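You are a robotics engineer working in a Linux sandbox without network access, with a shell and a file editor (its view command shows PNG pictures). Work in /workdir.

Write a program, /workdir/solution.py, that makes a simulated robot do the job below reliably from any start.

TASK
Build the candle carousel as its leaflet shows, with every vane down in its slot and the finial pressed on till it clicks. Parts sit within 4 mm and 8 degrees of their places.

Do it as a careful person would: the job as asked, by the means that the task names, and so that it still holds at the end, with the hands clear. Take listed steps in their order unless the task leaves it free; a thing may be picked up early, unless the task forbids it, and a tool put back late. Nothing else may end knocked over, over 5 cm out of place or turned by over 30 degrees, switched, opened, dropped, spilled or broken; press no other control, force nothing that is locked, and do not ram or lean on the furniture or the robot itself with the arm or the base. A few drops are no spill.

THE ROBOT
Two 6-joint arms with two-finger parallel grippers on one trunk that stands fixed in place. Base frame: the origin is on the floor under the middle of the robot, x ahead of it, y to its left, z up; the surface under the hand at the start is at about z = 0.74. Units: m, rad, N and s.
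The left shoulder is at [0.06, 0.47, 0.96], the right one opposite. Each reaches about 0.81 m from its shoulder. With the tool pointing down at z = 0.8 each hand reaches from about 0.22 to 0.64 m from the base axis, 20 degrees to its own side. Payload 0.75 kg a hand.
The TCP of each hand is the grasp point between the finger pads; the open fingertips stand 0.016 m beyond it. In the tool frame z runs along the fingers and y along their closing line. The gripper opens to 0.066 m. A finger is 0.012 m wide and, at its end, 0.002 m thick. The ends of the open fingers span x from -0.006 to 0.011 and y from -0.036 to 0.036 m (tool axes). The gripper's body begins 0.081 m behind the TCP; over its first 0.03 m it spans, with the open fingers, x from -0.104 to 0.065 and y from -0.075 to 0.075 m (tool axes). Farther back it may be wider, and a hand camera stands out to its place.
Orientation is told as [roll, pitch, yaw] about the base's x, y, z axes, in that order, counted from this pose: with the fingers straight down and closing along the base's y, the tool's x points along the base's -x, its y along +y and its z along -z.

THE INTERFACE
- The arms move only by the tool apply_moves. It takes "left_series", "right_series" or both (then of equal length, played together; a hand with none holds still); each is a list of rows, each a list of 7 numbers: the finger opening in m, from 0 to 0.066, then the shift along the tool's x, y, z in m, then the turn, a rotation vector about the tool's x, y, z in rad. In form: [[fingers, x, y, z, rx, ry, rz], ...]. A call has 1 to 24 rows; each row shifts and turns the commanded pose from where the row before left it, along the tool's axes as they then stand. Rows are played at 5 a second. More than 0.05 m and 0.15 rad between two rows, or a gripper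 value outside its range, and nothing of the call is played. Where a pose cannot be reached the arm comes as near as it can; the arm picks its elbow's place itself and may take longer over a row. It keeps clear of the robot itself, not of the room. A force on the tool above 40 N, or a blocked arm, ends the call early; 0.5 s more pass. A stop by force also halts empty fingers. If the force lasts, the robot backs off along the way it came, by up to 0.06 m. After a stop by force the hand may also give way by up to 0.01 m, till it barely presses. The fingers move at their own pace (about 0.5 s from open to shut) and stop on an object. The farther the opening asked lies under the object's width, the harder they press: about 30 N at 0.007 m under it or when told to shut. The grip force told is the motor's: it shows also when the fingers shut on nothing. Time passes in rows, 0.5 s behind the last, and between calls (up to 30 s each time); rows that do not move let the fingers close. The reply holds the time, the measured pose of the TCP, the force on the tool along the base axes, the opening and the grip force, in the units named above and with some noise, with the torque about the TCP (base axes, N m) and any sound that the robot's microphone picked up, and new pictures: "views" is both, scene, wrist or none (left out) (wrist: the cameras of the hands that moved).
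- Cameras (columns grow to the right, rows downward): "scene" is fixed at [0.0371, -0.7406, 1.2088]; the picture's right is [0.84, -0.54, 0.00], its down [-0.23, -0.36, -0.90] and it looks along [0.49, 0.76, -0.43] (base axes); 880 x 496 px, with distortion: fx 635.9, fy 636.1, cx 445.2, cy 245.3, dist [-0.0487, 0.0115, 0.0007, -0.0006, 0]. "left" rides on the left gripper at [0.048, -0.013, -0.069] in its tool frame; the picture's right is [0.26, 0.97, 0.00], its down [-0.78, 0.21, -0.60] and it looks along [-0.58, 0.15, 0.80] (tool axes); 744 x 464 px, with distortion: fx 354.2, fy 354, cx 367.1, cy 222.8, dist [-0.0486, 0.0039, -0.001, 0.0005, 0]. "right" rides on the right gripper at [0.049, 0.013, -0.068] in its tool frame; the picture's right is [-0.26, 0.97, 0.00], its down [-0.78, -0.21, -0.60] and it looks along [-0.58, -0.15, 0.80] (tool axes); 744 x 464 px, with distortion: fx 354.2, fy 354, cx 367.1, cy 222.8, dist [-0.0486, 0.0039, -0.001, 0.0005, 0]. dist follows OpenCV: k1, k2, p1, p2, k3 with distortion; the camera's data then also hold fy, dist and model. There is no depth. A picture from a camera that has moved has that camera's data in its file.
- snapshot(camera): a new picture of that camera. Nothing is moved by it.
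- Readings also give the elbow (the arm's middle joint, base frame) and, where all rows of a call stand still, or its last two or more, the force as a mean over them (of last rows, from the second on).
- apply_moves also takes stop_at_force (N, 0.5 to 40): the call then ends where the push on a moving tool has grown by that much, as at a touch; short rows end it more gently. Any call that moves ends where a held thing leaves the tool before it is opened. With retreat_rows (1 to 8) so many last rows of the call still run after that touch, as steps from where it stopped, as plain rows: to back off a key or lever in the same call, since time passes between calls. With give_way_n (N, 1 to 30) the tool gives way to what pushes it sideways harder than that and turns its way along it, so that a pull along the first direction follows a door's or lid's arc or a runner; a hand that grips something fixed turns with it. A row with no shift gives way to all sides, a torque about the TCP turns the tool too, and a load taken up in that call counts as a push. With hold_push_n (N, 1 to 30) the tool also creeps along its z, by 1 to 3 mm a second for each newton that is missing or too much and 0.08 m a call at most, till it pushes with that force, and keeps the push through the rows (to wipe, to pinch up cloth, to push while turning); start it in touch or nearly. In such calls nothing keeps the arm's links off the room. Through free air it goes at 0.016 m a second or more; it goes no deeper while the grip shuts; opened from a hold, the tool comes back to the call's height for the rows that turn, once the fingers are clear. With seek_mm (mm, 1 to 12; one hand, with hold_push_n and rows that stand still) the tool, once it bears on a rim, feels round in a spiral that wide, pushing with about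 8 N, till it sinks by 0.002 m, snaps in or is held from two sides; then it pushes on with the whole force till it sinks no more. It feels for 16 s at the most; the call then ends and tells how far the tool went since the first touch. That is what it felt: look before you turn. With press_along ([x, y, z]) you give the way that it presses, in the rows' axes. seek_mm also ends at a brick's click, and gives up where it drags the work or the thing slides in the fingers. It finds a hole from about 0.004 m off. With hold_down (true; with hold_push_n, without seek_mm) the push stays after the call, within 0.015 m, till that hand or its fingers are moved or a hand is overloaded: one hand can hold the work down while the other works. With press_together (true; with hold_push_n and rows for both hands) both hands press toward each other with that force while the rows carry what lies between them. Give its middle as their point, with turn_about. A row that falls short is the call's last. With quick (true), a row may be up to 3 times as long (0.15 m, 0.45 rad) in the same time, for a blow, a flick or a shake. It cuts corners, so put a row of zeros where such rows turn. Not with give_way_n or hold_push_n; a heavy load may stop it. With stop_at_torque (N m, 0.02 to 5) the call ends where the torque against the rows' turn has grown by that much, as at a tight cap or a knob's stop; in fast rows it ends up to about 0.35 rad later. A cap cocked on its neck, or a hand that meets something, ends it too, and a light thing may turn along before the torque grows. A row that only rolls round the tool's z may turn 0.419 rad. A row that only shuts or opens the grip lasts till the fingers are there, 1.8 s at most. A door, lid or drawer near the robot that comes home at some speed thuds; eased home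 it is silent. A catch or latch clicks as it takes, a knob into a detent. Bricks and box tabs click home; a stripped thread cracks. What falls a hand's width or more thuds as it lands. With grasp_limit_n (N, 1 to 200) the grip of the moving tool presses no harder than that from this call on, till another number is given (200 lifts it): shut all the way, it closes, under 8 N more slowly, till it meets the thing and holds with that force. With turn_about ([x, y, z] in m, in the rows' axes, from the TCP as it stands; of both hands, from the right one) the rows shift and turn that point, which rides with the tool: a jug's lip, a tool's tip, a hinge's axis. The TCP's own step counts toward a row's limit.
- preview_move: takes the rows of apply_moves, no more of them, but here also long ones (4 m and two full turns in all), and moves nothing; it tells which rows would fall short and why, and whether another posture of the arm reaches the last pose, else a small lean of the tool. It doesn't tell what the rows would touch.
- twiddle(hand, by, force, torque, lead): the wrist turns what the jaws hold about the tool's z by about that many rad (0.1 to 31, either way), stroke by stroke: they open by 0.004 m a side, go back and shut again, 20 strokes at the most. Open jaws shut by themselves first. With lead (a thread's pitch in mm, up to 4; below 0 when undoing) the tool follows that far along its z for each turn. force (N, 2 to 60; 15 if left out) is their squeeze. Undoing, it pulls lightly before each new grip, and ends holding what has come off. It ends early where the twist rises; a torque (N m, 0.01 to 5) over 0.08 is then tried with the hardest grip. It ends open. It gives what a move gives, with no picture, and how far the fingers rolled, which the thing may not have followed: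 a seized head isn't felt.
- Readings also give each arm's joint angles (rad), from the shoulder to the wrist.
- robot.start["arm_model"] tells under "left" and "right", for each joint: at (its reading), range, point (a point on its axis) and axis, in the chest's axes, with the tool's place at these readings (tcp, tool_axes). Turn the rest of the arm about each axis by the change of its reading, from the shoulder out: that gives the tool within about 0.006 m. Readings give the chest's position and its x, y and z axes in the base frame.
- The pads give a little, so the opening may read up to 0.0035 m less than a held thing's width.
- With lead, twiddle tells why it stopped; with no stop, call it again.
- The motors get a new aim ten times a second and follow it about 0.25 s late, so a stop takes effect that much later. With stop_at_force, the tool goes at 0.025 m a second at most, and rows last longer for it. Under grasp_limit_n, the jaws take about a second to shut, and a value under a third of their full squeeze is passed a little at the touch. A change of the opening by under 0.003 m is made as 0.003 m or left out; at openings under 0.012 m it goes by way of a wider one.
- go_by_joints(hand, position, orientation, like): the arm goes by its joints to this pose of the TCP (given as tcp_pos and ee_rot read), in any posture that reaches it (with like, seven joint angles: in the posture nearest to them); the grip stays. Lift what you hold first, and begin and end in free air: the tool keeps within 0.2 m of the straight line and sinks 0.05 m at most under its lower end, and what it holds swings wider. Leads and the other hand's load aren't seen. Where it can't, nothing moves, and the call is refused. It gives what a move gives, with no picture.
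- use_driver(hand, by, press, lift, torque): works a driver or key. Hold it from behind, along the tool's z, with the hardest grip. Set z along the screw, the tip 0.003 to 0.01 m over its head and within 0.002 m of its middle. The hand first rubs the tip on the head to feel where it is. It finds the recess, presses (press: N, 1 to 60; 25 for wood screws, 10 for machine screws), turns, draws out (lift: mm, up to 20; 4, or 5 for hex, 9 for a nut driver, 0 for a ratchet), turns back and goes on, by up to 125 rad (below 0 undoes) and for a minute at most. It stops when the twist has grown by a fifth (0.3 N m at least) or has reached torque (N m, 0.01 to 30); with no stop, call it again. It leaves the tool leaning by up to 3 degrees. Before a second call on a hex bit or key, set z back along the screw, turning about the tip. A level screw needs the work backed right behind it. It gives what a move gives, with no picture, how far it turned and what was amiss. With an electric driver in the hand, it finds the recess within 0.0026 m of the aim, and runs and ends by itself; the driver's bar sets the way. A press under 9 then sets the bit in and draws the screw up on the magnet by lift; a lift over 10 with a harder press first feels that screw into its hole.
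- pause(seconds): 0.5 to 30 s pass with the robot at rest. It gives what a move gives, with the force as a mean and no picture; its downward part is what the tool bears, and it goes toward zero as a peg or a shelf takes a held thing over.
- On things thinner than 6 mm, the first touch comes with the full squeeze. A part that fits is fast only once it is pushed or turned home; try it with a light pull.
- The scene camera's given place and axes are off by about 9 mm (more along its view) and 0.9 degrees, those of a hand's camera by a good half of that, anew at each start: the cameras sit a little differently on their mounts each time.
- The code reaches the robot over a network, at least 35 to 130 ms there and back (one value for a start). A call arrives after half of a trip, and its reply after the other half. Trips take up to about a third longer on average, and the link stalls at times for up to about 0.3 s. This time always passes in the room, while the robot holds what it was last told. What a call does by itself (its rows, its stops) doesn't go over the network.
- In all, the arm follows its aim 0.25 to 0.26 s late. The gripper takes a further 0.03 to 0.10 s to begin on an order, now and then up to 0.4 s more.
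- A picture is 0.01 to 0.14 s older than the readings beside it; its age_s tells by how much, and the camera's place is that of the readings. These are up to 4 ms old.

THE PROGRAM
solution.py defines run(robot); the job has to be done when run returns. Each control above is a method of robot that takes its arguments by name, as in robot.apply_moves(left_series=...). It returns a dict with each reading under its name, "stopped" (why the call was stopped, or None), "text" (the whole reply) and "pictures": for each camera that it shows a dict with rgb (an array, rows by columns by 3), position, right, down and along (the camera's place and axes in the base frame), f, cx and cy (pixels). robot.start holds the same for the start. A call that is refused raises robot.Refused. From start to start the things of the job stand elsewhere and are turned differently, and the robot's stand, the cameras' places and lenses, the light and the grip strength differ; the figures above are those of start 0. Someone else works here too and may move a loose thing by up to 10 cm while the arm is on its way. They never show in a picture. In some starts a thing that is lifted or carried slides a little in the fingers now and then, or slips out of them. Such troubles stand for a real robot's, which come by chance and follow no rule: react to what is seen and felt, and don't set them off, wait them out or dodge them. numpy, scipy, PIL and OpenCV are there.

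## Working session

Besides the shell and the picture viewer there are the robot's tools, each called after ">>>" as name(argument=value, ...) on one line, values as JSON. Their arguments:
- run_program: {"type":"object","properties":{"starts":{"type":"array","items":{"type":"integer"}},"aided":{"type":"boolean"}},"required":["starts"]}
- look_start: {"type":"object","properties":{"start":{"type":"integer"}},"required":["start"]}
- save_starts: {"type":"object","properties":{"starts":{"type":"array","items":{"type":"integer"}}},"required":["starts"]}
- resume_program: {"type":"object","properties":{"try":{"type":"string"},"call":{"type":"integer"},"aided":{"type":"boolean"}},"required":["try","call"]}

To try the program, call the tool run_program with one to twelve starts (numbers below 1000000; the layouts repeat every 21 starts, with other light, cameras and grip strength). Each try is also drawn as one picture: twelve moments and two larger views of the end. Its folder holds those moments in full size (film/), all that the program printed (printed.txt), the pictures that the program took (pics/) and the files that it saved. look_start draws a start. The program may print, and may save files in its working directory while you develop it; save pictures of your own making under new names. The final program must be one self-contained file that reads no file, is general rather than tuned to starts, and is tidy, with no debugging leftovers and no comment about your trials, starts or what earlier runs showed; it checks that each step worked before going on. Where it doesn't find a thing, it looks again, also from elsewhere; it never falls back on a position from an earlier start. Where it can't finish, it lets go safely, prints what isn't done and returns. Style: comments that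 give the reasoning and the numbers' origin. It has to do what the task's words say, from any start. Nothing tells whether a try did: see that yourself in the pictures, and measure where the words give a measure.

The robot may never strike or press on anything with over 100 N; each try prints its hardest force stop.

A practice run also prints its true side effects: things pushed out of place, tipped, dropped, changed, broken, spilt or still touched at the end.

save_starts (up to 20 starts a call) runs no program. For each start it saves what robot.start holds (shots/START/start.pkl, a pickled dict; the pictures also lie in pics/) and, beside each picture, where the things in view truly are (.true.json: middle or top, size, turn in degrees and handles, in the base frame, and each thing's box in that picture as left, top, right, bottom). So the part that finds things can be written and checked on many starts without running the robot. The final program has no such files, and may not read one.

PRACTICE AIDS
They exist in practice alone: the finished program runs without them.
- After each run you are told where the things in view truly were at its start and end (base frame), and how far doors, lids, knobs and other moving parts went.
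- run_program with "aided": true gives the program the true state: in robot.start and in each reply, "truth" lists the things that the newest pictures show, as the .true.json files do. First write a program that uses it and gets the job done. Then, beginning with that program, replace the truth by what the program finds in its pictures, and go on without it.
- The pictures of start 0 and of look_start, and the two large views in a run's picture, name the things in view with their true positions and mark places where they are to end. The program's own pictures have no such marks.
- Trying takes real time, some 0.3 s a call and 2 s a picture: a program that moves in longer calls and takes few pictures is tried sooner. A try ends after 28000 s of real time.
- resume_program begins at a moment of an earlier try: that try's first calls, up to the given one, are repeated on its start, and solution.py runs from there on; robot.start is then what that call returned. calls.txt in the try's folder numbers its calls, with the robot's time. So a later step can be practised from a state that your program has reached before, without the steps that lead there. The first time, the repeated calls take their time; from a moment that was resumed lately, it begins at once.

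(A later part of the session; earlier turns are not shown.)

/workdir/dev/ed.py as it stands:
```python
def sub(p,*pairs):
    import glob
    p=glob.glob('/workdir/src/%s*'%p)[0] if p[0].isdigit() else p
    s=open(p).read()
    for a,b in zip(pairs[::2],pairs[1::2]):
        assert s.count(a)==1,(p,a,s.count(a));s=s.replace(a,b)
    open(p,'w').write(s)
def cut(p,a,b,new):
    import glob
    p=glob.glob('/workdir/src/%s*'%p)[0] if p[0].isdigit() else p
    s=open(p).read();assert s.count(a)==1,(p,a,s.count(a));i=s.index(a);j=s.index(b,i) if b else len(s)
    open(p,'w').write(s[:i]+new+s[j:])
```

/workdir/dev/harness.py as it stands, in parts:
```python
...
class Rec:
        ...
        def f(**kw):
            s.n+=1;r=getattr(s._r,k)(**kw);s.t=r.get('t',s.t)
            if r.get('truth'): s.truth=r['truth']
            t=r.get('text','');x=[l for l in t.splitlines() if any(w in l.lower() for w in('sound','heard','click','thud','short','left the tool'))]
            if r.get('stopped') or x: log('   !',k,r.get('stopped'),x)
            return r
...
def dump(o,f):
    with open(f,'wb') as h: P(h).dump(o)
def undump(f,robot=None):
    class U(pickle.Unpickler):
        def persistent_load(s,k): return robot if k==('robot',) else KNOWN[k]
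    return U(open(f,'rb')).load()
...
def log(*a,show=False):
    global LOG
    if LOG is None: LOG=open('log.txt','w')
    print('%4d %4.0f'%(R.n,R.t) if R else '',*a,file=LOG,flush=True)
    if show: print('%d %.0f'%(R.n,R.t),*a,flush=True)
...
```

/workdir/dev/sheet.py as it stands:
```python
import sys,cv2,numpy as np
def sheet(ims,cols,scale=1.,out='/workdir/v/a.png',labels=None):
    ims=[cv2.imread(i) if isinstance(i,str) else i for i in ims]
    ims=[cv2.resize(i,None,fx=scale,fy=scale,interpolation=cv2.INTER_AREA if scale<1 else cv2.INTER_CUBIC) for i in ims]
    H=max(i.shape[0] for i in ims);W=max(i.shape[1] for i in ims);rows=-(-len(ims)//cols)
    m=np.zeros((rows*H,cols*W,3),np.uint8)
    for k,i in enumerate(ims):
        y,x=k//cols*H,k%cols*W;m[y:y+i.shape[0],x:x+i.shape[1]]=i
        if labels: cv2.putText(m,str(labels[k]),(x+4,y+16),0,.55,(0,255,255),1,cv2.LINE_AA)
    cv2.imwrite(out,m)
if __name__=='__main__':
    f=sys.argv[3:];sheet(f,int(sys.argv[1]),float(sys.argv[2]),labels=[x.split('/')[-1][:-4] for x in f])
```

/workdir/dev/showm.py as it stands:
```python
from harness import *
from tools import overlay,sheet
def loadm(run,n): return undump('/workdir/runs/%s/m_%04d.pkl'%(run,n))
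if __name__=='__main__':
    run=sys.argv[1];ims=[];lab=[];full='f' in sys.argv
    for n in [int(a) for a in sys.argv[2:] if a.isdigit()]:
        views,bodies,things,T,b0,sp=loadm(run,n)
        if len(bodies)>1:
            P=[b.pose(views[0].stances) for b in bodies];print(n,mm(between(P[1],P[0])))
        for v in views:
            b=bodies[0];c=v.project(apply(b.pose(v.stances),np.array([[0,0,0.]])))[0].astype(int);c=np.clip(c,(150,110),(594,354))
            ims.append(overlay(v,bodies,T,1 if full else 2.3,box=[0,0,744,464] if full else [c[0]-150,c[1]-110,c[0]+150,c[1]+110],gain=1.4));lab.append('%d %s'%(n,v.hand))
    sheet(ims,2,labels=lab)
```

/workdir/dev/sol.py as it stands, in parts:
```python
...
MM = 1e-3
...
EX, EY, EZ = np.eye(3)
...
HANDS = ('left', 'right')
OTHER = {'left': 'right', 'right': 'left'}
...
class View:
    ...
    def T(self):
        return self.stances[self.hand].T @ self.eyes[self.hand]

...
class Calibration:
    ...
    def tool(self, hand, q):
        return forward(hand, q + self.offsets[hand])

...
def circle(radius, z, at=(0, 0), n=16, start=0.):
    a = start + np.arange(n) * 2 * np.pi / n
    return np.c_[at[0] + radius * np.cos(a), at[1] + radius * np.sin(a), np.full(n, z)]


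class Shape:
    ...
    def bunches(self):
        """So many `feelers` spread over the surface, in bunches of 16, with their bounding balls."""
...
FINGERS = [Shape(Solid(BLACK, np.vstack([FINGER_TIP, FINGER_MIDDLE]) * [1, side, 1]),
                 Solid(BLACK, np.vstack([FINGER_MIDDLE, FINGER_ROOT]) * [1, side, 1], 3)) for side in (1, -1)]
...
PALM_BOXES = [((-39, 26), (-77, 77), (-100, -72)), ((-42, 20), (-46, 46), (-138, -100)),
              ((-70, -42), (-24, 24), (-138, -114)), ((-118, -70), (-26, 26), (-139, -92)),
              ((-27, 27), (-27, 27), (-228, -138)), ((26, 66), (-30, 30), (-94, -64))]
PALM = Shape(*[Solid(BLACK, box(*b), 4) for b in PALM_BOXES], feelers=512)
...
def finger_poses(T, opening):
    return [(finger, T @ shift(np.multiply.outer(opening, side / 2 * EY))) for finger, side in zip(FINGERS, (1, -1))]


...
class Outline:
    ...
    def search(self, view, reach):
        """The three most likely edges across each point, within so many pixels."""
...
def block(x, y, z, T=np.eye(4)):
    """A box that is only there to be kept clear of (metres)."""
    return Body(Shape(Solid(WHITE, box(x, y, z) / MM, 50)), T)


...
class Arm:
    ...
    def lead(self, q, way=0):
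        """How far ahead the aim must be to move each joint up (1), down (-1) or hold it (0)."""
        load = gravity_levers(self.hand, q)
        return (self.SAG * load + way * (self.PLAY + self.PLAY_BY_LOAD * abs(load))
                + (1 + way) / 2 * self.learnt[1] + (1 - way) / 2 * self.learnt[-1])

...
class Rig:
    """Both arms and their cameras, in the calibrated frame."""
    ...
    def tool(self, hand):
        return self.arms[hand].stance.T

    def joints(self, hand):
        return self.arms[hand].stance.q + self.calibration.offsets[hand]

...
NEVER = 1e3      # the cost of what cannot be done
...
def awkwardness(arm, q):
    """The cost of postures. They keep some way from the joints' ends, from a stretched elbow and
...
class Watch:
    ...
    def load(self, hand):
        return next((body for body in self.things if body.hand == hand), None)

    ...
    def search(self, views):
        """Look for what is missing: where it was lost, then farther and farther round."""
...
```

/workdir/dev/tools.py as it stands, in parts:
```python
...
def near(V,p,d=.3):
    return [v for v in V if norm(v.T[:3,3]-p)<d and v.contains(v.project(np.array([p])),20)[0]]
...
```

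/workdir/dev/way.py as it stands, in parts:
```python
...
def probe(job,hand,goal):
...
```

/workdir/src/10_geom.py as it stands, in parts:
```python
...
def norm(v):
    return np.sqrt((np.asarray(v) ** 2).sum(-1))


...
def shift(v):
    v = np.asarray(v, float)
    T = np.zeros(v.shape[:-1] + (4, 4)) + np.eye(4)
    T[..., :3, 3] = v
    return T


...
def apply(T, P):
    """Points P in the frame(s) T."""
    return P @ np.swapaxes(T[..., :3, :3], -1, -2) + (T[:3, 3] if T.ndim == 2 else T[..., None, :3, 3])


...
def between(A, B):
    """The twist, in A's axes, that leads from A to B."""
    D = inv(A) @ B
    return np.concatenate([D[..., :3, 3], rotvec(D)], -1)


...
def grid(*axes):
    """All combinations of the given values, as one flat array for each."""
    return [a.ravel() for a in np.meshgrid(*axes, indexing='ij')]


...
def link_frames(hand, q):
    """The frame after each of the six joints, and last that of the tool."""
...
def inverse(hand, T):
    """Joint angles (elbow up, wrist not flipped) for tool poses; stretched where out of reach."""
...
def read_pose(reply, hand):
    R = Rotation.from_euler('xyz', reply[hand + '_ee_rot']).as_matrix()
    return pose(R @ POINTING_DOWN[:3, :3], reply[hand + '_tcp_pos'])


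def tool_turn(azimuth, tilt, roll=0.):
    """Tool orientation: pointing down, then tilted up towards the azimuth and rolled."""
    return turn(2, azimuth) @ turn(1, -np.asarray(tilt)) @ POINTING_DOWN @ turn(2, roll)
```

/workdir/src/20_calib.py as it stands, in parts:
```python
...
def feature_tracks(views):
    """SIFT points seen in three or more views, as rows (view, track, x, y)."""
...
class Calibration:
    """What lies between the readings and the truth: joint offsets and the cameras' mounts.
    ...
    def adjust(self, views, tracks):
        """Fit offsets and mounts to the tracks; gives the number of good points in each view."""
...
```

```bash
cd /workdir && cat > /tmp/a.py <<'EOF'
from harness import *
import ast,re
np.set_printoptions(precision=2)
for s,n in ((3,797),(3,802),(3,808),(9,1090),(9,1381),(9,1387),(9,1394)):
    j=undump('runs/022_start%d/tr_%04d.pkl'%(s,n))
    l=[l for l in open('runs/022_start%d/log.txt'%s) if l.startswith('%4d'%n) and 'TROUBLE' in l][0];h='left' if 'left hand' in l else 'right'
    print(s,n,h,re.search(r'row \d+ ',l)[0],l[l.index('['):].strip(),j.rig.joints(h),j.rig.tool(h)[:3,3],'other',j.rig.tool(OTHER[h])[:3,3])
EOF
./py /tmp/a.py; tail -3 runs/022_start0/calls.txt | cut -c1-600; sed -n 797,798p runs/022_start3/calls.txt | cut -c1-700
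```

```text
3 797 right row 5  ['bring', 'pick', 'go', 'follow', 'play'] [ 1.33  0.9   1.14 -0.54  0.44 -0.01] [0.26 0.17 0.82] other [0.39 0.47 1.15]
3 802 right row 8  ['bring', 'pick', 'go', 'follow', 'play'] [ 1.33  0.92  1.1  -0.52  0.48 -0.02] [0.27 0.17 0.82] other [0.39 0.47 1.15]
3 808 right row 7  ['bring', 'pick', 'go', 'follow', 'play'] [ 1.32  0.89  1.18 -0.62  0.41 -2.82] [0.27 0.16 0.81] other [0.39 0.47 1.15]
9 1090 right row 12  ['bring', 'pick', 'go', 'follow', 'play'] [ 1.31  0.98  1.08 -0.5   0.31  2.81] [0.27 0.19 0.8 ] other [0.39 0.47 1.15]
9 1381 left row 5  ['bring', 'pick', 'go', 'follow', 'play'] [-1.18  0.74  1.62  0.33  1.51  2.53] [0.25 0.19 0.79] other [ 0.39 -0.47  1.15]
9 1387 left row 11  ['bring', 'pick', 'go', 'follow', 'play'] [-1.24  0.49  1.91  0.56  1.16 -0.6 ] [0.26 0.19 0.81] other [ 0.39 -0.47  1.15]
9 1394 left row 2  ['bring', 'pick', 'straight', 'follow', 'play'] [-1.11  0.33  2.24  0.5   0.73 -2.9 ] [0.25 0.23 0.78] other [ 0.39 -0.47  1.15]
136 395.5 s snapshot
137 401.1 s apply_moves
138 404.1 s apply_moves
797 1763.4 s apply_moves
798 1768.4 s apply_moves
```

```bash
cd /workdir && cat > /tmp/a.py <<'EOF'
from harness import *
import ast,re
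np.set_printoptions(precision=0)
def plate(p): return np.hypot(np.maximum(p[...,0]-.14,0),np.maximum(p[...,2]-.85,0))
def feats(h,q):
    F=link_frames(h,q);T=F[-1];el=F[2][...,:3,3];w=F[3][...,:3,3]
    fore=plate(np.linspace(el,w,12)).min(0);hand=plate(np.linspace(w,T[...,:3,3]-.08*T[...,:3,2],8)).min(0)
    P=apply(T,PALM.corners)
    return np.stack([fore,hand,plate(T[...,:3,3]),plate(P).min(-1),*[plate(P[...,8*k:8*k+8,:]).min(-1) for k in range(6)]],-1)*1e3
print('fore hand tcp palm | rail motor bracket case wrist cam')
for s,n in ((3,797),(3,802),(3,808),(9,1090),(9,1381),(9,1387),(9,1394)):
    j=undump('runs/022_start%d/tr_%04d.pkl'%(s,n))
    l=[l for l in open('runs/022_start%d/log.txt'%s) if l.startswith('%4d'%n) and 'TROUBLE' in l][0];h='left' if 'left hand' in l else 'right'
    a=j.arms[h];q=a.stance.q+a.lead(a.stance.q)
    print(s,n,h,feats(h,q),'true',feats(h,j.rig.joints(h))[[0,1,3]],link_frames(h,q)[3][:3,3]*1e3)
A=[]
for s in range(10):
    for m in pickle.load(open('runs/022_start%d/moves.pkl'%s,'rb')):
        A.append(feats(m['h'],m['aims']))
A=np.vstack(A);print(A.min(0));print(A[np.argsort(A[:,3])[:200:25]]);print(A[np.argsort(A[:,1])[:100:25]]);print(A[np.argsort(A[:,0])[:100:25]])
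EOF
./py /tmp/a.py
```

```text
fore hand tcp palm | rail motor bracket case wrist cam
3 797 right [139. 101. 119.  23.  23.  55.  93.  91.  79.  71.] true [125.  97.  19.] [182.  57. 982.]
3 802 right [140. 101. 121.  24.  24.  55.  93.  91.  80.  71.] true [126.  97.  20.] [182.  62. 983.]
3 808 right [133. 102. 126.  18.  18.  48.  60.  53.  73.  80.] true [121.  98.  23.] [185.  50. 975.]
9 1090 right [136. 119. 142.  38.  38.  69. 105. 112.  93.  75.] true [107.  94.  21.] [215.  58. 964.]
9 1381 left [142. 105. 102.  27.  27.  45.  57.  43.  81. 107.] true [122. 100.  21.] [248.  50. 942.]
9 1387 left [150. 102. 119.  26.  26.  55. 108. 123.  86.  40.] true [135.  96.  16.] [202.  99. 987.]
9 1394 left [147.  95. 109.  18.  18.  48.  84.  79.  81.  58.] true [136.  89.   9.] [210. 189. 980.]
[75. 66. 54.  9. 10. 31. 35.  9. 31. 21.]
[[133. 126. 188.   9.  97.  76.  53.   9.  94. 157.]
 [168.  91.  88.  18.  18.  58.  82.  64. 100.  61.]
 [ 94.  94. 194.  22.  83.  57.  50.  22.  63. 137.]
 [177.  91.  93.  24.  54.  80. 140. 156. 108.  24.]
 [ 77.  76. 202.  27.  85.  53.  46.  27.  52. 128.]
 [139. 109. 155.  29.  29.  59.  78.  70.  84.  84.]
 [150. 107. 118.  31.  31.  64. 126. 136.  86.  47.]
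 [166. 111. 113.  32.  32.  70. 115. 111. 101.  78.]]
[[ 87.  66. 134.  20.  20.  31.  96. 122.  31.  21.]
 [ 77.  76. 202.  26.  92.  57.  47.  26.  56. 135.]
 [109.  84. 143.  29.  66.  60. 124. 151.  55.  29.]
 [151.  91.  89.  10.  10.  47.  71.  56.  85.  63.]]
[[ 75.  74. 200.  54.  79.  54.  66.  62.  57. 102.]
 [ 79.  78. 203.  39.  75.  52.  53.  39.  53. 117.]
 [ 93.  93. 186.  22.  75.  50.  45.  22.  64. 130.]
 [ 99.  99. 296.  67. 202. 159. 152. 146.  67. 204.]]
```

```bash
cd /workdir && cat > solution.py <<'EOF'
import sys;sys.path.insert(0,'/workdir/dev')
from harness import *
def run(robot):
    rig=Rig(robot);out=[];rng=np.random.default_rng(1)
    while len(out)<160:
        h=HANDS[len(out)%2];arm=rig.arms[h]
        T=shift([.34,rng.uniform(-.35,.35),rng.uniform(.76,.95)])@tool_turn(rng.uniform(-np.pi,np.pi),rng.uniform(0,1.2),rng.uniform(-np.pi,np.pi))
        P=shift(-np.outer(np.arange(24)*.009,EX))@T;q=inverse(h,P)
        if (awkwardness(arm,q[:18])>=NEVER).any() or abs(q[0,3])>1.5 or abs(q[0,5]-arm.stance.q[5])>2.8 or abs(np.diff(q,axis=0)).max()>.2: continue
        rows=[[.02]+between(a,b).round(4).tolist() for a,b in zip([read_pose(robot.start,h),*P],P)]
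        try: t=robot.preview_move(**{h+'_series':rows})['text']
        except robot.Refused as e: t='REF'+str(e)
        out.append((h,P,t))
    pickle.dump(out,open('probe.pkl','wb'))
    for o in out[:3]: print(o[2][:500])
EOF
```

```text
(no output)
```

>>> run_program(starts=[3], aided=true)

```text
start 3: the program ran to its end; ended at 6 s after 160 calls; force stops 0; side effects: none; picture: runs/023_start3/film.png
truly, at the start (base frame, m): carousel platter middle [0.534, -0.314, 0.83], turned 93.0 degrees; wooden tree middle [0.65, -0.028, 0.768], turned -56.0 degrees; wooden tree middle [0.631, -0.185, 0.776], turned 155.0 degrees; wooden tree middle [0.503, -0.125, 0.776], turned -54.0 degrees; turned post middle [0.378, -0.14, 0.818], turned -90.0 degrees; turned post middle [0.378, -0.2, 0.818], turned -90.0 degrees; cross beam middle [0.276, -0.021, 0.753], turned 76.0 degrees; small taper middle [0.303, -0.14, 0.784], turned -90.0 degrees; small taper middle [0.303, -0.19, 0.784], turned -90.0 degrees; small taper middle [0.303, -0.24, 0.784], turned -90.0 degrees; small taper middle [0.303, -0.29, 0.784], turned -90.0 degrees; rotor hub middle [0.422, -0.321, 0.763], turned 170.0 degrees; rotor vane middle [0.275, 0.213, 0.759], turned -94.0 degrees; rotor vane middle [0.412, 0.218, 0.758], turned -77.0 degrees; rotor vane middle [0.383, 0.36, 0.758], turned 31.0 degrees; rotor vane middle [0.523, 0.365, 0.758], turned -37.0 degrees
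truly, at the end (base frame, m): carousel platter middle [0.534, -0.314, 0.83], turned 93.0 degrees; wooden tree middle [0.65, -0.028, 0.768], turned -56.0 degrees; wooden tree middle [0.631, -0.185, 0.776], turned 155.0 degrees; wooden tree middle [0.503, -0.125, 0.776], turned -54.0 degrees; turned post middle [0.378, -0.14, 0.818], turned -90.0 degrees; turned post middle [0.378, -0.2, 0.818], turned -90.0 degrees; cross beam middle [0.276, -0.021, 0.753], turned 76.0 degrees; small taper middle [0.303, -0.14, 0.784], turned -90.0 degrees; small taper middle [0.303, -0.19, 0.784], turned -90.0 degrees; small taper middle [0.303, -0.24, 0.784], turned -90.0 degrees; small taper middle [0.303, -0.29, 0.784], turned -90.0 degrees; rotor hub middle [0.422, -0.321, 0.763], turned 170.0 degrees; rotor vane middle [0.275, 0.213, 0.759], turned -94.0 degrees; rotor vane middle [0.412, 0.218, 0.758], turned -77.0 degrees; rotor vane middle [0.383, 0.36, 0.758], turned 31.0 degrees; rotor vane middle [0.523, 0.365, 0.758], turned -37.0 degrees
every row is in reach
right hand would fall short: row 1, 2, 3, 4, 5, 6, 7, 8, 9, 10, 11, 12, 13, 14, 15, 16 (row 1: the arm would meet the other arm; short by 0.036 m and 0.401 rad; another posture of the arm reaches the last pose)
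left hand would fall short: row 12, 13, 14, 15, 16, 17, 18, 19, 20, 21, 22, 23, 24 (row 12: the arm would meet the robot's body; short by 0.006 m and 0.0 rad; no clear posture reaches the last pose from here)
```

```bash
cd /workdir && cat > /tmp/a.py <<'EOF'
from harness import *
import re
np.set_printoptions(precision=0)
def plate(p,x=.14,z=.85): return np.hypot(np.maximum(p[...,0]-x,0),np.maximum(p[...,2]-z,0))+np.minimum(np.maximum(p[...,0]-x,p[...,2]-z),0)
C=[];free=[]
for h,P,t in pickle.load(open('runs/023_start3/probe.pkl','rb')):
    m=re.search(r"\(row (\d+): the arm would meet the robot's body; short by ([\d.]+) m",t)
    if m and int(m[1])>1: C.append((h,shift(float(m[2])*EX)@P[int(m[1])-1],P[int(m[1])-2],float(m[2])))
    elif 'every' in t: free.append((h,P[-1]))
print(len(C),len(free))
S=PALM.bunches[0].reshape(-1,3)
def show(h,T):
    P=apply(T,S);d=plate(P);k=d.argmin();f=apply(T,np.vstack([f.bunches[0].reshape(-1,3) for f in FINGERS]))
    return '%s palm %3.0f at %s tool %s fing %.0f'%(h[0],d[k]*1e3,P[k]*1e3,S[k]*1e3,plate(f).min()*1e3)
L=sorted((plate(apply(T,S)).min(),show(h,T)+' %.0f'%(s*1e3)) for h,T,_,s in C)
for l in L[::2]: print(l[1])
print('free',np.sort([plate(apply(T,S)).min()*1e3 for h,T in free])[:20])
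EOF
./py /tmp/a.py
```

```text
83 65
r palm -25 at [ 115. -205.  825.] tool [ 66.  30. -64.] fing -2 7
l palm -11 at [  84. -115.  839.] tool [-118.   26.  -92.] fing 9 7
l palm  -4 at [136.  69. 842.] tool [-118.   16.  -92.] fing 33 11
l palm  -3 at [137.  89. 846.] tool [ 26.  77. -94.] fing 35 4
l palm  -1 at [139.  25. 847.] tool [ -27.  -27. -206.] fing 98 11
l palm   3 at [143. 250. 845.] tool [ 66. -30. -94.] fing 40 4
l palm   4 at [144. 186. 851.] tool [-118.  -26. -125.] fing 89 9
r palm   6 at [ 136. -247.  856.] tool [-118.  -26.  -92.] fing 43 9
r palm   6 at [144. -21. 855.] tool [ 66.  30. -64.] fing 27 9
l palm   7 at [140.  14. 857.] tool [-39. -77. -72.] fing 47 4
r palm   9 at [ 149. -168.  851.] tool [-118.   26. -106.] fing 99 6
r palm  11 at [151. -73. 853.] tool [ 26.  77. -94.] fing 51 6
r palm  12 at [ 152. -220.  822.] tool [-118.   26. -139.] fing 116 10
l palm  13 at [153. 222. 847.] tool [ 66.  30. -81.] fing 47 5
r palm  14 at [ 154. -231.  834.] tool [ 66.  30. -94.] fing 60 6
l palm  16 at [154. 168. 858.] tool [-118.  -26.  -92.] fing 57 10
r palm  16 at [ 156. -272.  846.] tool [ 26. -77. -82.] fing 58 5
l palm  17 at [157. -53. 842.] tool [ 66. -30. -64.] fing 45 7
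r palm  18 at [ 157. -419.  853.] tool [-118.  -26. -106.] fing 49 10
r palm  20 at [ 160. -276.  852.] tool [ 26. -77. -72.] fing 63 7
l palm  20 at [142.  94. 870.] tool [ 66. -30. -64.] fing 36 8
r palm  22 at [  86. -273.  872.] tool [-39.  77. -72.] fing 26 10
r palm  22 at [158.  77. 863.] tool [ -42.   46. -138.] fing 80 4
r palm  24 at [ 164. -342.  852.] tool [  26.   77. -100.] fing 76 10
l palm  26 at [166. -20. 846.] tool [  26.  -77. -100.] fing 76 5
l palm  28 at [147. 201. 877.] tool [ 66.  30. -64.] fing 31 5
l palm  29 at [169. 196. 844.] tool [  26.  -77. -100.] fing 82 6
r palm  30 at [148. -54. 879.] tool [-25.  77. -72.] fing 51 11
r palm  34 at [ 173. -332.  858.] tool [-118.  -26.  -92.] fing 9 8
l palm  36 at [156. 437. 882.] tool [-104.  -26.  -92.] fing 47 10
l palm  36 at [120. 341. 886.] tool [-39. -77. -72.] fing 41 6
l palm  39 at [157. 176. 885.] tool [ 66. -30. -64.] fing 46 4
r palm  42 at [155. -39. 889.] tool [ 66.  30. -64.] fing 45 11
r palm  46 at [ 166. -333.  888.] tool [ 66.  30. -64.] fing 2 9
l palm  55 at [171. 197. 895.] tool [-25.  77. -72.] fing 62 10
l palm  58 at [138. 253. 908.] tool [-21. -77. -72.] fing 42 9
l palm  59 at [164. 268. 904.] tool [-39.  77. -72.] fing 55 9
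r palm  61 at [ 177. -129.  898.] tool [ 66.  30. -64.] fing 58 8
r palm  65 at [ 184. -212.  898.] tool [ 66. -30. -64.] fing 8 6
r palm  68 at [205. -94. 870.] tool [ 66.  30. -64.] fing 51 11
r palm  73 at [ 177. -169.  912.] tool [ 66.  30. -64.] fing 42 10
l palm  93 at [214. 231. 906.] tool [ 66. -30. -64.] fing 16 10
free [-30.  -5.   1.   1.   3.   4.  14.  21.  31.  32.  39.  40.  42.  43.  43.  46.  47.  52.  53.  55.]
```

```bash
cd /workdir && cat > /tmp/a.py <<'EOF'
from harness import *
import re
from scipy.optimize import minimize
np.set_printoptions(precision=0)
D=[]
for h,P,t in pickle.load(open('runs/023_start3/probe.pkl','rb')):
    m=re.search(r"\(row (\d+): the arm would meet the robot's body; short by ([\d.]+) m",t)
    if m and int(m[1])>1: D+=[(h,P[int(m[1])-1],1),(h,P[int(m[1])-2],0)]
    elif 'every' in t: D.append((h,P[-1],0))
def pts(h,T):
    F=link_frames(h,inverse(h,T));g=np.stack(grid(*[np.linspace(0,1,5)]*3),-1)
    o=[apply(T,(np.array(b)[:,0]+g*np.ptp(b,axis=1))*MM) for b in PALM_BOXES]
    o.append(np.vstack([apply(X,f.bunches[0].reshape(-1,3)[::4][:62]) for f,X in finger_poses(T,.02)]+[T[:3,3]]))
    o.append(np.linspace(F[2][:3,3],F[3][:3,3],125));return np.array(o)
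X=np.array([pts(h,T) for h,T,_ in D]);y=np.array([d[2] for d in D])
def dist(p,b):
    d=np.stack([p[...,0]-b[0],np.maximum(p[...,2]-b[1],b[2]-p[...,2])],-1);return norm(np.maximum(d,0))+np.minimum(d.max(-1),0)
def gap(x): return (dist(X,x[:3]*MM).min(-1)*1e3-x[3:])
def loss(x,s):
    z=gap(x).min(1)/s*(2*y-1);return -np.log(.01+1/(1+np.exp(np.clip(z,-40,40)))).sum()+.004*((x[3:10]-x[3:10].mean())**2).sum()
best=None
for x0 in ([140,850,700],[140,880,820],[160,880,800],[120,900,840]):
    x=np.r_[x0,[15]*7,40.]
    for s in (8,4,2): r=minimize(loss,x,(s,),'Powell');x=r.x
    g=gap(x).min(1);print(r.fun.round(),x,'missed',np.sort(g[y==1])[::-1][:6],'false',np.sort(g[y==0])[:6])
    if best is None or r.fun<best[0]: best=r.fun,x
G=gap(best[1]);g=G.min(1)
for k in np.argsort(-g*y)[:8]: print(D[k][0],D[k][1][:3,3]*1e3,X[k,7,-1]*1e3,G[k])
EOF
./py /tmp/a.py
```

```text
120.0 [186. 838. 700. -14. -12. -13. -21. -13. -18.   2.  26.] missed [38. 25. 16. 11. 11. 10.] false [-8. -7. -7. -7. -5. -5.]
124.0 [160. 795. 851.  32.  33.  33.  30.  32.  28.  46.  40.] missed [38. 19. 16. 13. 13. 11.] false [-8. -7. -7. -5. -5. -5.]
124.0 [157. 790. 856.  37.  39.  38.  35.  37.  33.  50.  40.] missed [38. 19. 15. 13. 13. 11.] false [-8. -7. -7. -5. -5. -5.]
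120.0 [196. 823. 895.  31.  37.  37.  35.  37.  37.  36.  40.] missed [20.  3.  3.  2.  2.  2.] false [-1. -1. -1. -1. -1. -1.]
left [160. 326. 887.] [  36.  353. 1041.] [ 34.  65.  78.  45. 110.  70.  20. 179.]
right [205. -26. 810.] [294. -46. 988.] [ 31.  51.  63.  38.  91.  22.   3. 152.]
right [205.  84. 816.] [306. -66. 900.] [ 6.  8. 59. 71. 30. 25.  3. 95.]
left [187. 325. 807.] [289. 443. 932.] [  6.   2.  18.  13.  35.  21.   4. 103.]
right [205.  -7. 821.] [ 215.   -2. 1021.] [ 38.  60.  76.  60.  99.  27.   2. 159.]
right [ 205. -270.  867.] [ 180. -415. 1003.] [ 34.  44.  33.   2.  81.  70.   6. 140.]
left [214. 273. 775.] [260. 216. 960.] [  6.   6.  10.   2.  48.  11.   3. 111.]
right [214. -22. 791.] [282. -92. 965.] [  6.  16.  40.  47.  60.   1.   4. 126.]
```

```bash
cd /workdir && cat > /tmp/b.py <<'EOF'
from harness import *
import json
im=cv2.imread('shots/3/pics/000_scene.png');c=json.load(open('shots/3/pics/000_scene.json'));print({k:c[k] for k in c if k in('position','f','cx')})
R=np.array([c['right'],c['down'],c['along']]);im=np.clip(255*(im/255.)**.7,0,255).astype(np.uint8)
for x,z,col in ((.2,.86,(0,0,255)),(.14,.85,(0,255,0))):
    P=np.c_[np.full(40,x),np.linspace(-.6,.7,40),np.full(40,z)]
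    uv=cv2.projectPoints((P-c['position'])@R.T,np.zeros(3),np.zeros(3),np.array([[c['f'],0,c['cx']],[0,c['f'],c['cy']],[0,0,1]]),np.array(c['dist'],float))[0][:,0]
    for p in uv: cv2.circle(im,tuple(int(a) for a in p),2,col,-1)
cv2.imwrite('v/a.png',im)
EOF
./py /tmp/b.py
```

```text
{'position': [0.1827, 0.8847, 1.0649], 'f': 635.9, 'cx': 445.2}
```

View /workdir/v/a.png

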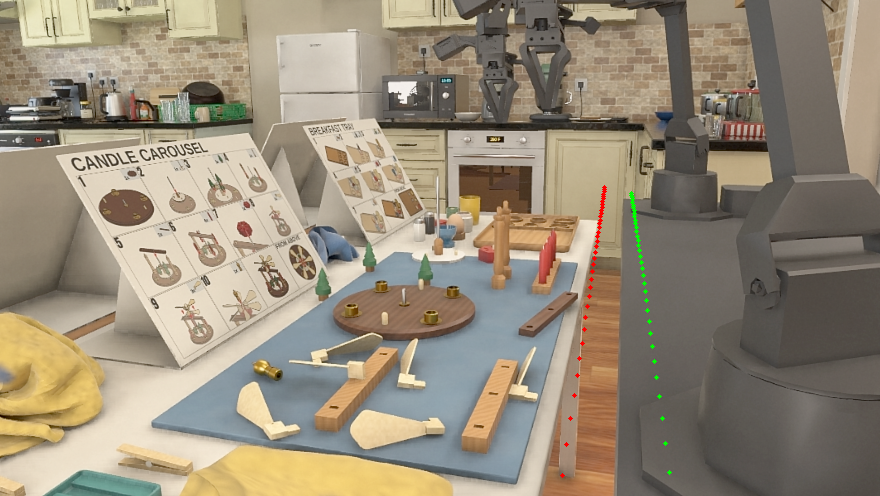

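```bash
cd /workdir && cat > /tmp/e1.py <<'EOF'
from ed import sub,cut
sub('57',"""    doubtful.append(block((deep + .09, .6), (-1, 1), (-.02, .075), mat))
""","""    doubtful.append(block((deep + .09, .6), (-1, 1), (-.02, .075), mat))
    # The robot may refuse to come within 4 cm of its plate, since it goes by its own readings.
    doubtful.append(block((-.3, .18), (-.7, .7), (.8, .885)))
""","""            on &= norm(cloud - np.median(cloud[on], 0)) < .3
            middle = cloud[on].mean(0)
""","""            middle = cloud[on][norm(cloud[on] - np.median(cloud[on], 0)).argmin()]
            on &= norm(cloud - middle) < .3
            middle = cloud[on].mean(0)
""")
EOF
./py /tmp/e1.py; cat runs/022_start7/log.txt | cut -c1-330; cat > /tmp/a.py <<'EOF'
from harness import *
from tools import sheet
for s in (7,6,1):
    views,things,P,least=undump('runs/022_start%d/d_0042.pkl'%s)
    cal=Calibration();t=feature_tracks(views);n=cal.adjust(views,t)
    print(s,len(t),len(cal.cloud),n.astype(int));print(' x',cal.x[:24]*1e3);print(' sd',cal.sd[:24]*1e3, 'rest',np.abs(cal.x[24:].reshape(-1,6)).max(0)*1e3)
    if s==7: sheet([cv2.resize(v.rgb[...,::-1],None,fx=.4,fy=.4) for v in views],5)
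EOF
./py /tmp/a.py; sed -n '/^def feature_tracks/,/^class Cal/p' src/20_calib.py
```

```text
  42  112  detect 20 base 0.90 post 0.89 post 0.83 tape 0.83 tape 0.82 tape 0.81 tape 0.80 tape 0.86 vane 0.80 vane 0.80 plat 0.87 hub 0.96 beam 0.88 tree 0.82 tree 0.79 tree 0.72 fini 0.80 vane 0.97 vane 0.95 vane 0.94 vane 0.93 vane 0.83 vane 0.79 missing []
  42  112 Traceback (most recent call last):
  File "solution.py", line 6, in f
    if not resumed: job.survey()
                    ~~~~~~~~~~^^
  File "/workdir/dev/sol.py", line 1949, in survey
    self.around, self.doubtful = surroundings(*self.mat, rig.calibration.cloud)
                                 ~~~~~~~~~~~~^^^^^^^^^^^^^^^^^^^^^^^^^^^^^^^^^^
  File "/workdir/dev/sol.py", line 1175, in surroundings
    return solid + find_boards(cloud, mat[2, 3] - 8 * MM), doubtful
                   ~~~~~~~~~~~^^^^^^^^^^^^^^^^^^^^^^^^^^^
  File "/workdir/dev/sol.py", line 1151, in find_boards
    out = np.linalg.svd(cloud[on] - middle, full_matrices=False)[2][2]
          ~~~~~~~~~~~~~~~~~~~~~~~~~~~~~~~~~~~~~~~~~~~~~~~~~~~~~~~~~^^^
IndexError: index 2 is out of bounds for axis 0 with size 0

  42  112 FAILED IndexError('index 2 is out of bounds for axis 0 with size 0')
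  42  112 cpu 37
  42  112 mounted 0 troubles 0
7 2187 470 [207 122 159  46 209 126 184  90  51  17 147   8  13  88  67   1 112  35 226  95]
 x [ 17.72  -4.2    7.81 -51.89  26.73 -23.26   7.62  -7.83   1.    -1.81   2.86 -11.3  -10.75  -3.22   3.62  37.63  25.25 -11.05  -0.72   4.74  -3.81 -13.66  -6.27  -7.71]
 sd [ 1.08  1.42  1.55  0.5   0.75 13.19  0.74  0.24  0.43  0.49  7.88 10.57  1.01  1.73  2.13  0.54  1.03 13.28  0.69  0.39  0.6   0.74  8.05 10.53] rest [0.55 0.26 0.39 1.08 2.07 3.12]
6 2467 532 [225 140 151  40 198 203 178 112  42  34 179  27   6  72  27   5 152  63 294  85]
 x [  1.16  -1.44   5.22  32.38   9.75 -12.96   4.2    4.19   4.8    3.41   5.4   -3.7   -0.08   3.66 -11.51  27.5   -8.57  17.69  -1.14  -2.32   6.16   6.33 -14.77  -4.44]
 sd [ 0.92  1.35  1.57  0.52  0.81 13.29  0.6   0.23  0.43  0.54  7.89 10.68  0.89  1.38  1.62  0.5   0.83 13.27  0.66  0.27  0.49  0.63  7.84 10.68] rest [0.26 0.17 0.18 1.57 2.44 1.92]
1 2603 590 [262  85 195  54 251 173 189 107  39  57 194  44   3  44  71   6 235  67 233  69]
 x [  0.28   0.81  -3.7    1.07  -0.42  76.55   2.81  -1.76  -4.3    7.71 -14.    10.92   9.9    3.76  -6.43 -25.5   -4.75  10.11  -0.56  -4.02 -11.86   7.97  -2.08   2.24]
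 sd [ 0.88  1.3   1.49  0.5   0.75 13.22  0.73  0.22  0.44  0.53  7.8  10.66  0.91  1.34  1.59  0.5   0.82 13.18  0.82  0.28  0.48  0.64  7.77 10.62] rest [0.42 0.26 0.28 1.45 2.12 1.1 ]
def feature_tracks(views):
    """SIFT points seen in three or more views, as rows (view, track, x, y)."""
    sift, found = cv2.SIFT_create(1500, contrastThreshold=.02), []
    for view in views:
        keys, desc = sift.detectAndCompute(cv2.cvtColor(view.rgb, cv2.COLOR_RGB2GRAY), None)
        if len(keys) < 20:
            found.append(None)
            continue
        # OpenCV's SIFT doubles the picture first, which moves its points by a quarter pixel.
        found.append((view.undistorted(np.array([k.pt for k in keys]) - .25),
                      np.sqrt(desc / desc.sum(1, keepdims=True))))
    parent = {}

    def root(a):
        while parent.setdefault(a, a) != a:
            a = parent[a]
        return a

    for i, j in itertools.combinations([k for k, f in enumerate(found) if f], 2):
        alike = found[i][1] @ found[j][1].T
        b = alike.argmax(1)
        second, best = np.partition(alike, -2, axis=1)[:, -2:].T
        # What keeps its place in the picture is the camera's own gripper.
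        moved = norm(found[i][0] - found[j][0][b]) > 3 / views[i].f[0]
        a = np.nonzero((1 - best < .6 * (1 - second)) & (alike.argmax(0)[b] == np.arange(len(b))) & moved)[0]
        if len(a) < 15:
            continue
        b = b[a]
        E, inliers = cv2.findEssentialMat(found[i][0][a], found[j][0][b], np.eye(3), cv2.USAC_FAST,
                                          .99, 1 / views[i].f[0], 200)
        if E is None or inliers.sum() < 15:
            continue
        for x, y in zip(a[inliers[:, 0] > 0], b[inliers[:, 0] > 0]):
            parent[root((i, x))] = root((j, y))
    groups = {}
    for a in list(parent):
        groups.setdefault(root(a), []).append(a)
    tracks = [g for g in groups.values() if len(g) >= 3 and len({i for i, _ in g}) == len(g)]
    return np.array([(i, n, *found[i][0][x]) for n, g in enumerate(tracks) for i, x in g])


class Calibration:
```

View /workdir/v/a.png

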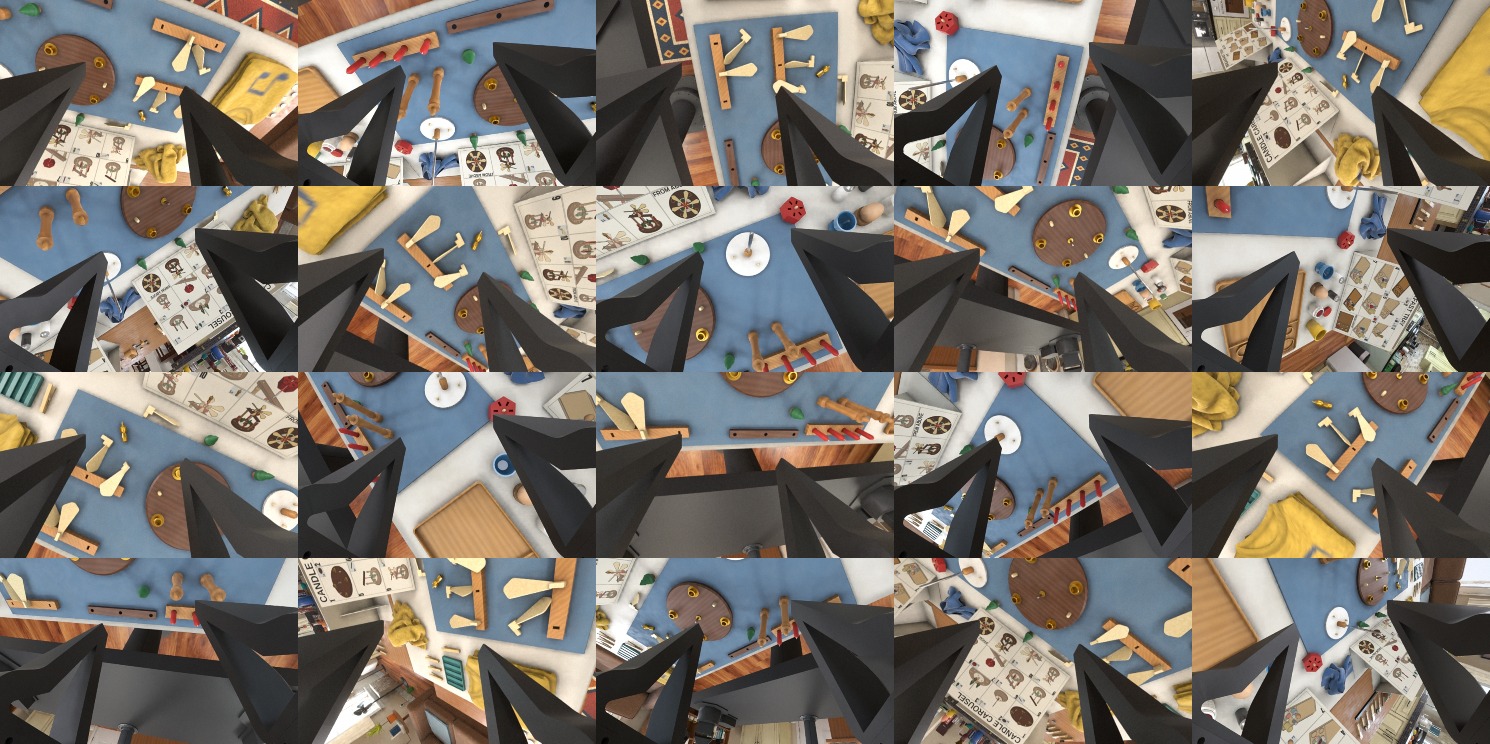

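```bash
cd /workdir && cat > /tmp/e1.py <<'EOF'
from ed import sub,cut
sub('57',"""            middle = cloud[on][norm(cloud[on] - np.median(cloud[on], 0)).argmin()]
            on &= norm(cloud - middle) < .3
""","",
"""        on = near[:, near.sum(0).argmax()]
""","""        near &= cdist(cloud, a) < .3
        on = near[:, near.sum(0).argmax()]
""")
sub('10',"from scipy.spatial.transform","from scipy.spatial.distance import cdist\nfrom scipy.spatial.transform")
EOF
./py /tmp/e1.py; awk '$1>=262 && $1<=362' runs/022_start8/log.txt | cut -c1-170; ./py dev/showm.py 022_start8 $(ls runs/022_start8/m_02[6-8]* runs/022_start8/m_03[01]* | sed 's/.*m_0*//;s/.pkl//' | tail -4 | awk 'NR%2==0') f
```

```text
 264  756    fingers l 24.8->25.2 0.1
 267  766    fit l 1 tree 0.96/118 [ 0.3 -0.2 -0.4  0.1 -0.1 -0. ]
 267  766    fit l 1 tree 0.95/122 [-0.  0.  0.  0. -0. -0.]
 269  768    fit l 2 tree 0.92/256 [-0.2 -0.7 -0.4 -0.2 -0.   0. ] [-0.1  0.1 -0.4]
 269  768    fit l 1 tree 0.93/139 [-0.1 -0.  -0.  -0.1  0.1  0. ]
 270  771    straight l [ -7.4   9.1 -11.6] F [12.4 -5.9 -2.8] o 25.2
 271  774    straight l [-3.5 11.8 -0.6] F [ 9.4 -2.4  3.6] o 25.2
 280  809    settle l 9 10.49 [-4.5  9.4 -0.3]
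 281  811    fingers l 0.0->0.0 25.8
 282  812    fingers l 24.8->24.1 0.0
 283  815    straight l [-11.6   8.9 -14.2] F [-8.8  4.9  0.1] o 25.2
 283  815  forget tree [682.1  78.8 751.4]
 283  815   TROUBLE the fingers did not get the tree ['bring', 'pick', 'shut_on']
 303  860  detect 8 tree 0.93 [660.5  83.6 754.6] up -0.12 missing []
 303  860  pick tree left [660.5  83.6 754.6] up [ 0.3 -0.9 -0.1] w 16.8 cost 3.1 tilt 40 skew 0 at [-1.3  0.   3.8]
 304  863    fingers l 24.8->25.2 0.0
 306  866    fit l 1 tree 0.94/128 [-0.7  2.7  2.3  1.1  0.4  0. ]
 306  866    fit l 1 tree 0.95/130 [ 0.  -0.1 -0.  -0.2 -0.1  0. ]
 308  869    fit l 2 tree 0.93/206 [ 0.5 -1.   0.1  0.2 -0.   0. ] [-0.5 -0.6 -0.4]
 308  869    fit l 1 tree 0.91/78 [-0.  -0.1 -0.1 -0.2  0.2  0. ]
 309  872    straight l [ -7.9   5.6 -12.1] F [ 17.  -13.   -1.1] o 24.4
 310  875    straight l [-5.6  5.1  1.3] F [ 4.1 -2.4  4.3] o 25.2
 319  910    settle l 9 8.09 [4.1 6.2 2.6]
 320  911    fingers l 0.0->0.0 22.9
 321  912    fingers l 24.8->24.8 0.2
 322  915    straight l [ -7.    9.7 -10. ] F [-9.   8.5  2.9] o 25.2
 322  915  forget tree [687.8  95.8 749.9]
 322  915   TROUBLE the fingers did not get the tree ['bring', 'pick', 'shut_on']
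 339  958  detect 7 tree 0.96 [682.7  96.9 757.3] up -0.27 missing []
 339  958  pick tree left [682.7  96.9 757.3] up [-0.8  0.6 -0.3] w 16.8 cost 2.6 tilt 44 skew 0 at [-1.5  0.   4.3]
 340  963    fingers l 24.8->25.2 0.0
 343  971    fit l 1 tree 0.94/135 [ 1.2 -1.   1.1 -0.8 -0.6 -0. ]
 343  971    fit l 1 tree 0.94/130 [-0.   0.1 -0.   0.1  0.  -0. ]
 345  973    fit l 2 tree 0.94/229 [-0.5  0.3  0.  -0.3  0.2 -0. ] [-0.1 -0.3 -0.2]
 345  973    fit l 1 tree 0.89/96 [-0.1  0.1 -0.1 -0.4  0.5  0. ]
 346  976    straight l [-11.    6.8 -19.2] F [15.3 -8.7 -2.6] o 24.8
 347  979    straight l [-7.3  2.8 -1.5] F [ 21.1 -12.5  -0.4] o 24.1
 357 1021    settle l 10 2.87 [-0.8 -1.6  0.8]
 358 1022    fingers l 0.0->0.0 25.7
 359 1023    fingers l 24.8->25.2 0.1
 360 1026    straight l [ -9.7   7.5 -12.1] F [-9.2  6.7  3.2] o 25.2
 360 1026  forget tree [694.5 122.2 749. ]
 360 1026   TROUBLE the fingers did not get the tree ['bring', 'pick', 'shut_on']
```

View /workdir/v/a.png

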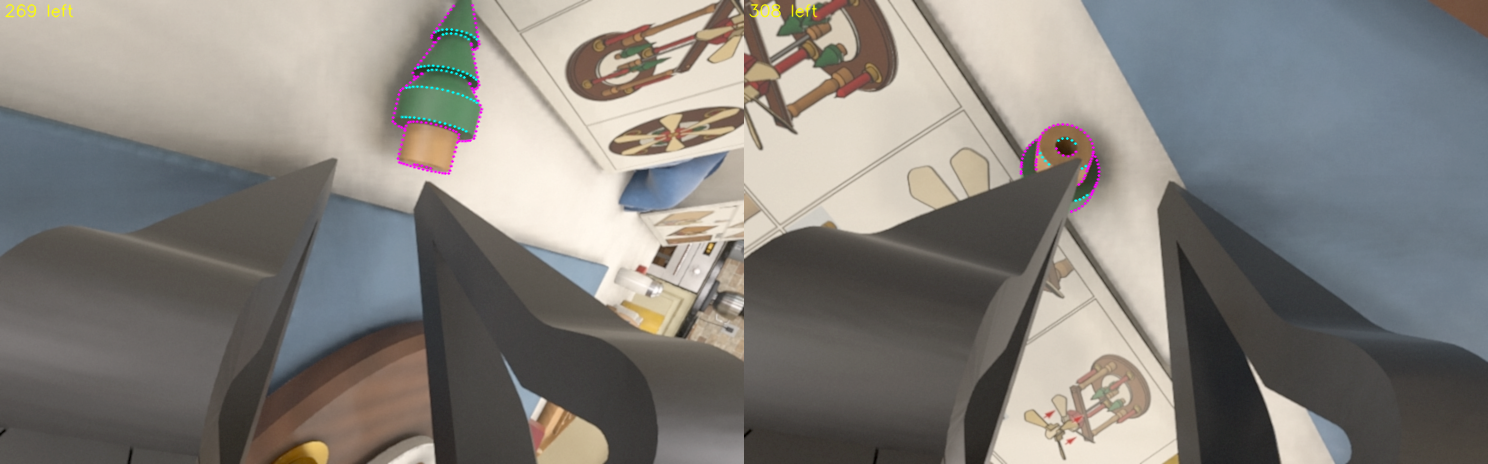

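```bash
cd /workdir && cat > /tmp/a.py <<'EOF'
from harness import *
np.set_printoptions(precision=0)
for m in pickle.load(open('runs/022_start8/moves.pkl','rb')):
    if 264<m['n']<290 and m['n'] not in (274,276,278) or 340<m['n']<349: print(m['n'],m['h'][0],len(m['aims']),'goal',m['path'][-1]*1e3,'err',(m['q']-m['path'][-1])*1e3,'aim-q',(m['aims'][-2]-m['q'])*1e3,m['way'])
# all moves: error vs elbow angle
E=np.array([np.r_[m['path'][-1],m['q']-m['path'][-1]] for s in range(10) for m in pickle.load(open('runs/022_start%d/moves.pkl'%s,'rb')) if m['learn'] and len(m['aims'])>6])
for j,bins in((2,(.3,.5,.6,.7,.8,1,1.3,3)),(1,(-1,.5,.9,1.05,1.1,1.15,1.25)),(4,(0,.25,.35,.5,.8,3))):
  for a,b in zip(bins,bins[1:]):
    k=(E[:,j]>a)&(E[:,j]<b)
    if k.any(): print('J',j+1,a,k.sum(),'median',np.median(E[k,6:],0)*1e3,'p90',np.percentile(abs(E[k,6:]),90,axis=0)*1e3)
EOF
./py /tmp/a.py
```

```text
266 l 36 goal [-490.  887. 1032. -480.  569. 2666.] err [  9. -18.  69. -42. -26.  28.] aim-q [ -12.   17. -103.   47.   54.  -62.] [ 1.  1. -1. -1.  1.  1.]
268 l 7 goal [-500. 1073.  903. -511.  512. 2698.] err [  8. -21.  78. -48. -41.  46.] aim-q [ -13.   15. -112.   84.   50.  -35.] [-1.  1. -1.  1. -1.  1.]
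270 l 8 goal [-501. 1069.  907. -507.  513. 2692.] err [  7. -18.  71. -31. -31.  10.] aim-q [ -14.   28. -119.   68.   60.  -44.] [-1.  1. -1.  1.  1. -1.]
271 l 10 goal [-510. 1188.  729. -457.  563. 2629.] err [ 12. -49. 102. -35. -45.  23.] aim-q [ -20.   58. -148.   73.   74.  -58.] [-1.  1. -1.  1.  1. -1.]
280 l 2 goal [-503. 1181.  748. -504.  557. 2693.] err [  2. -46.  98.  -4. -59.  35.] aim-q [-26.  34. -93.  67.  51. -65.] [ 0.  1. -1.  0.  1. -1.]
283 l 9 goal [-512. 1021. 1000. -559.  467. 2783.] err [  6. -19.  85. -70. -34.  50.] aim-q [ -8. -22. -88.  64.  43. -41.] [ 1. -1.  1. -1. -1.  1.]
284 l 6 goal [-401.  992.  961. -772.  627. 2699.] err [ 10. -30.  90. -66. -30.  48.] aim-q [ -22.  -12. -132.   73.   45.  -73.] [ 1. -1. -1. -1.  1. -1.]
287 l 28 goal [-552.  948.  874.  -79.  822. -398.] err [  7. -32.  91.   2. -42. -31.] aim-q [ -13.  -10. -143.   22.   70.   65.] [-1. -1. -1.  1.  1. -1.]
289 l 19 goal [ -642.  1034.   680.   151.   895. -2521.] err [  5. -34.  97.  15. -33. -52.] aim-q [ -13.   45. -144.   18.   65.   87.] [-1.  1. -1.  1.  1. -1.]
342 l 31 goal [ -514.   866.  1093.   -91.   406. -1774.] err [  2.   6.  44.  26. -15. -50.] aim-q [ -12.   19. -111.   -8.   33.   88.] [-1.  1. -1.  1. -1. -1.]
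344 l 7 goal [ -515.  1058.   951.   -95.   355. -1770.] err [ -2.  -1.  45.  13. -15. -40.] aim-q [ -11.   10. -103.  -12.   34.   51.] [-1.  1. -1. -1. -1.  1.]
346 l 8 goal [ -522.  1062.   944.   -24.   364. -1847.] err [ -3.  -1.  55.  32. -16. -62.] aim-q [ -10.   24. -127.    3.   58.   27.] [-1.  1. -1.  1.  1. -1.]
347 l 11 goal [ -522.  1186.   754.   -28.   431. -1841.] err [ -4. -35.  75.  18. -33. -44.] aim-q [  -4.   56. -146.  -20.   76.   60.] [ 1.  1. -1. -1.  1.  1.]
J 3 0.3 4 median [ -0. -13.  34.  -2. -27.  -1.] p90 [ 1. 36. 87.  7. 77.  4.]
J 3 0.5 11 median [  0. -13.  25.  -0. -15.  -2.] p90 [ 3. 32. 76. 11. 70.  8.]
J 3 0.6 36 median [-0. -3.  3.  1. -3. -2.] p90 [ 3. 18. 86. 30. 19. 45.]
J 3 0.7 75 median [ 0. -4.  4. -0. -1. -0.] p90 [ 3. 21. 76. 17. 26. 21.]
J 3 0.8 171 median [ 0. -2.  2.  0.  0.  1.] p90 [ 3. 10. 26. 13. 11. 15.]
J 3 1 284 median [ 0. -1.  2. -0.  0.  0.] p90 [ 3.  7. 16. 15.  9. 23.]
J 3 1.3 843 median [-0.  1.  0.  0. -0. -0.] p90 [ 5.  7.  8. 10.  7. 11.]
J 2 -1 593 median [-0.  2.  0.  0. -0. -0.] p90 [ 6.  7.  7. 10.  7. 10.]
J 2 0.5 564 median [ 0. -1.  1.  0.  1.  0.] p90 [ 3.  8. 14. 11. 10. 11.]
J 2 0.9 211 median [ 0. -2.  2. -0.  1.  0.] p90 [ 3. 12. 42. 18. 13. 37.]
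J 2 1.05 56 median [-0. -4.  6. -2. -1.  2.] p90 [ 4. 18. 79. 36. 26. 63.]
J 2 1.1 18 median [ 0. -4.  5. -1. -5.  0.] p90 [  3.  81. 244.  61. 137.  87.]
J 2 1.15 12 median [  3. -45.  90. -23. -39. -50.] p90 [ 12. 132. 335. 187. 194. 209.]
J 5 0 3 median [ 2. -2.  3. -4.  0.  5.] p90 [ 2.  3.  6. 47.  7. 49.]
J 5 0.25 10 median [ 0. -1.  4. -6. -1.  8.] p90 [ 3.  6. 38. 79. 16. 79.]
J 5 0.35 94 median [-1. -1.  0.  4.  1. -5.] p90 [ 3.  8. 39. 29. 10. 49.]
J 5 0.5 305 median [ 0. -1.  1. -1. -1.  0.] p90 [ 4. 10. 42. 24. 14. 25.]
J 5 0.8 1043 median [-0.  0.  1.  0. -0.  0.] p90 [ 5.  8. 12.  7.  9.  8.]
```

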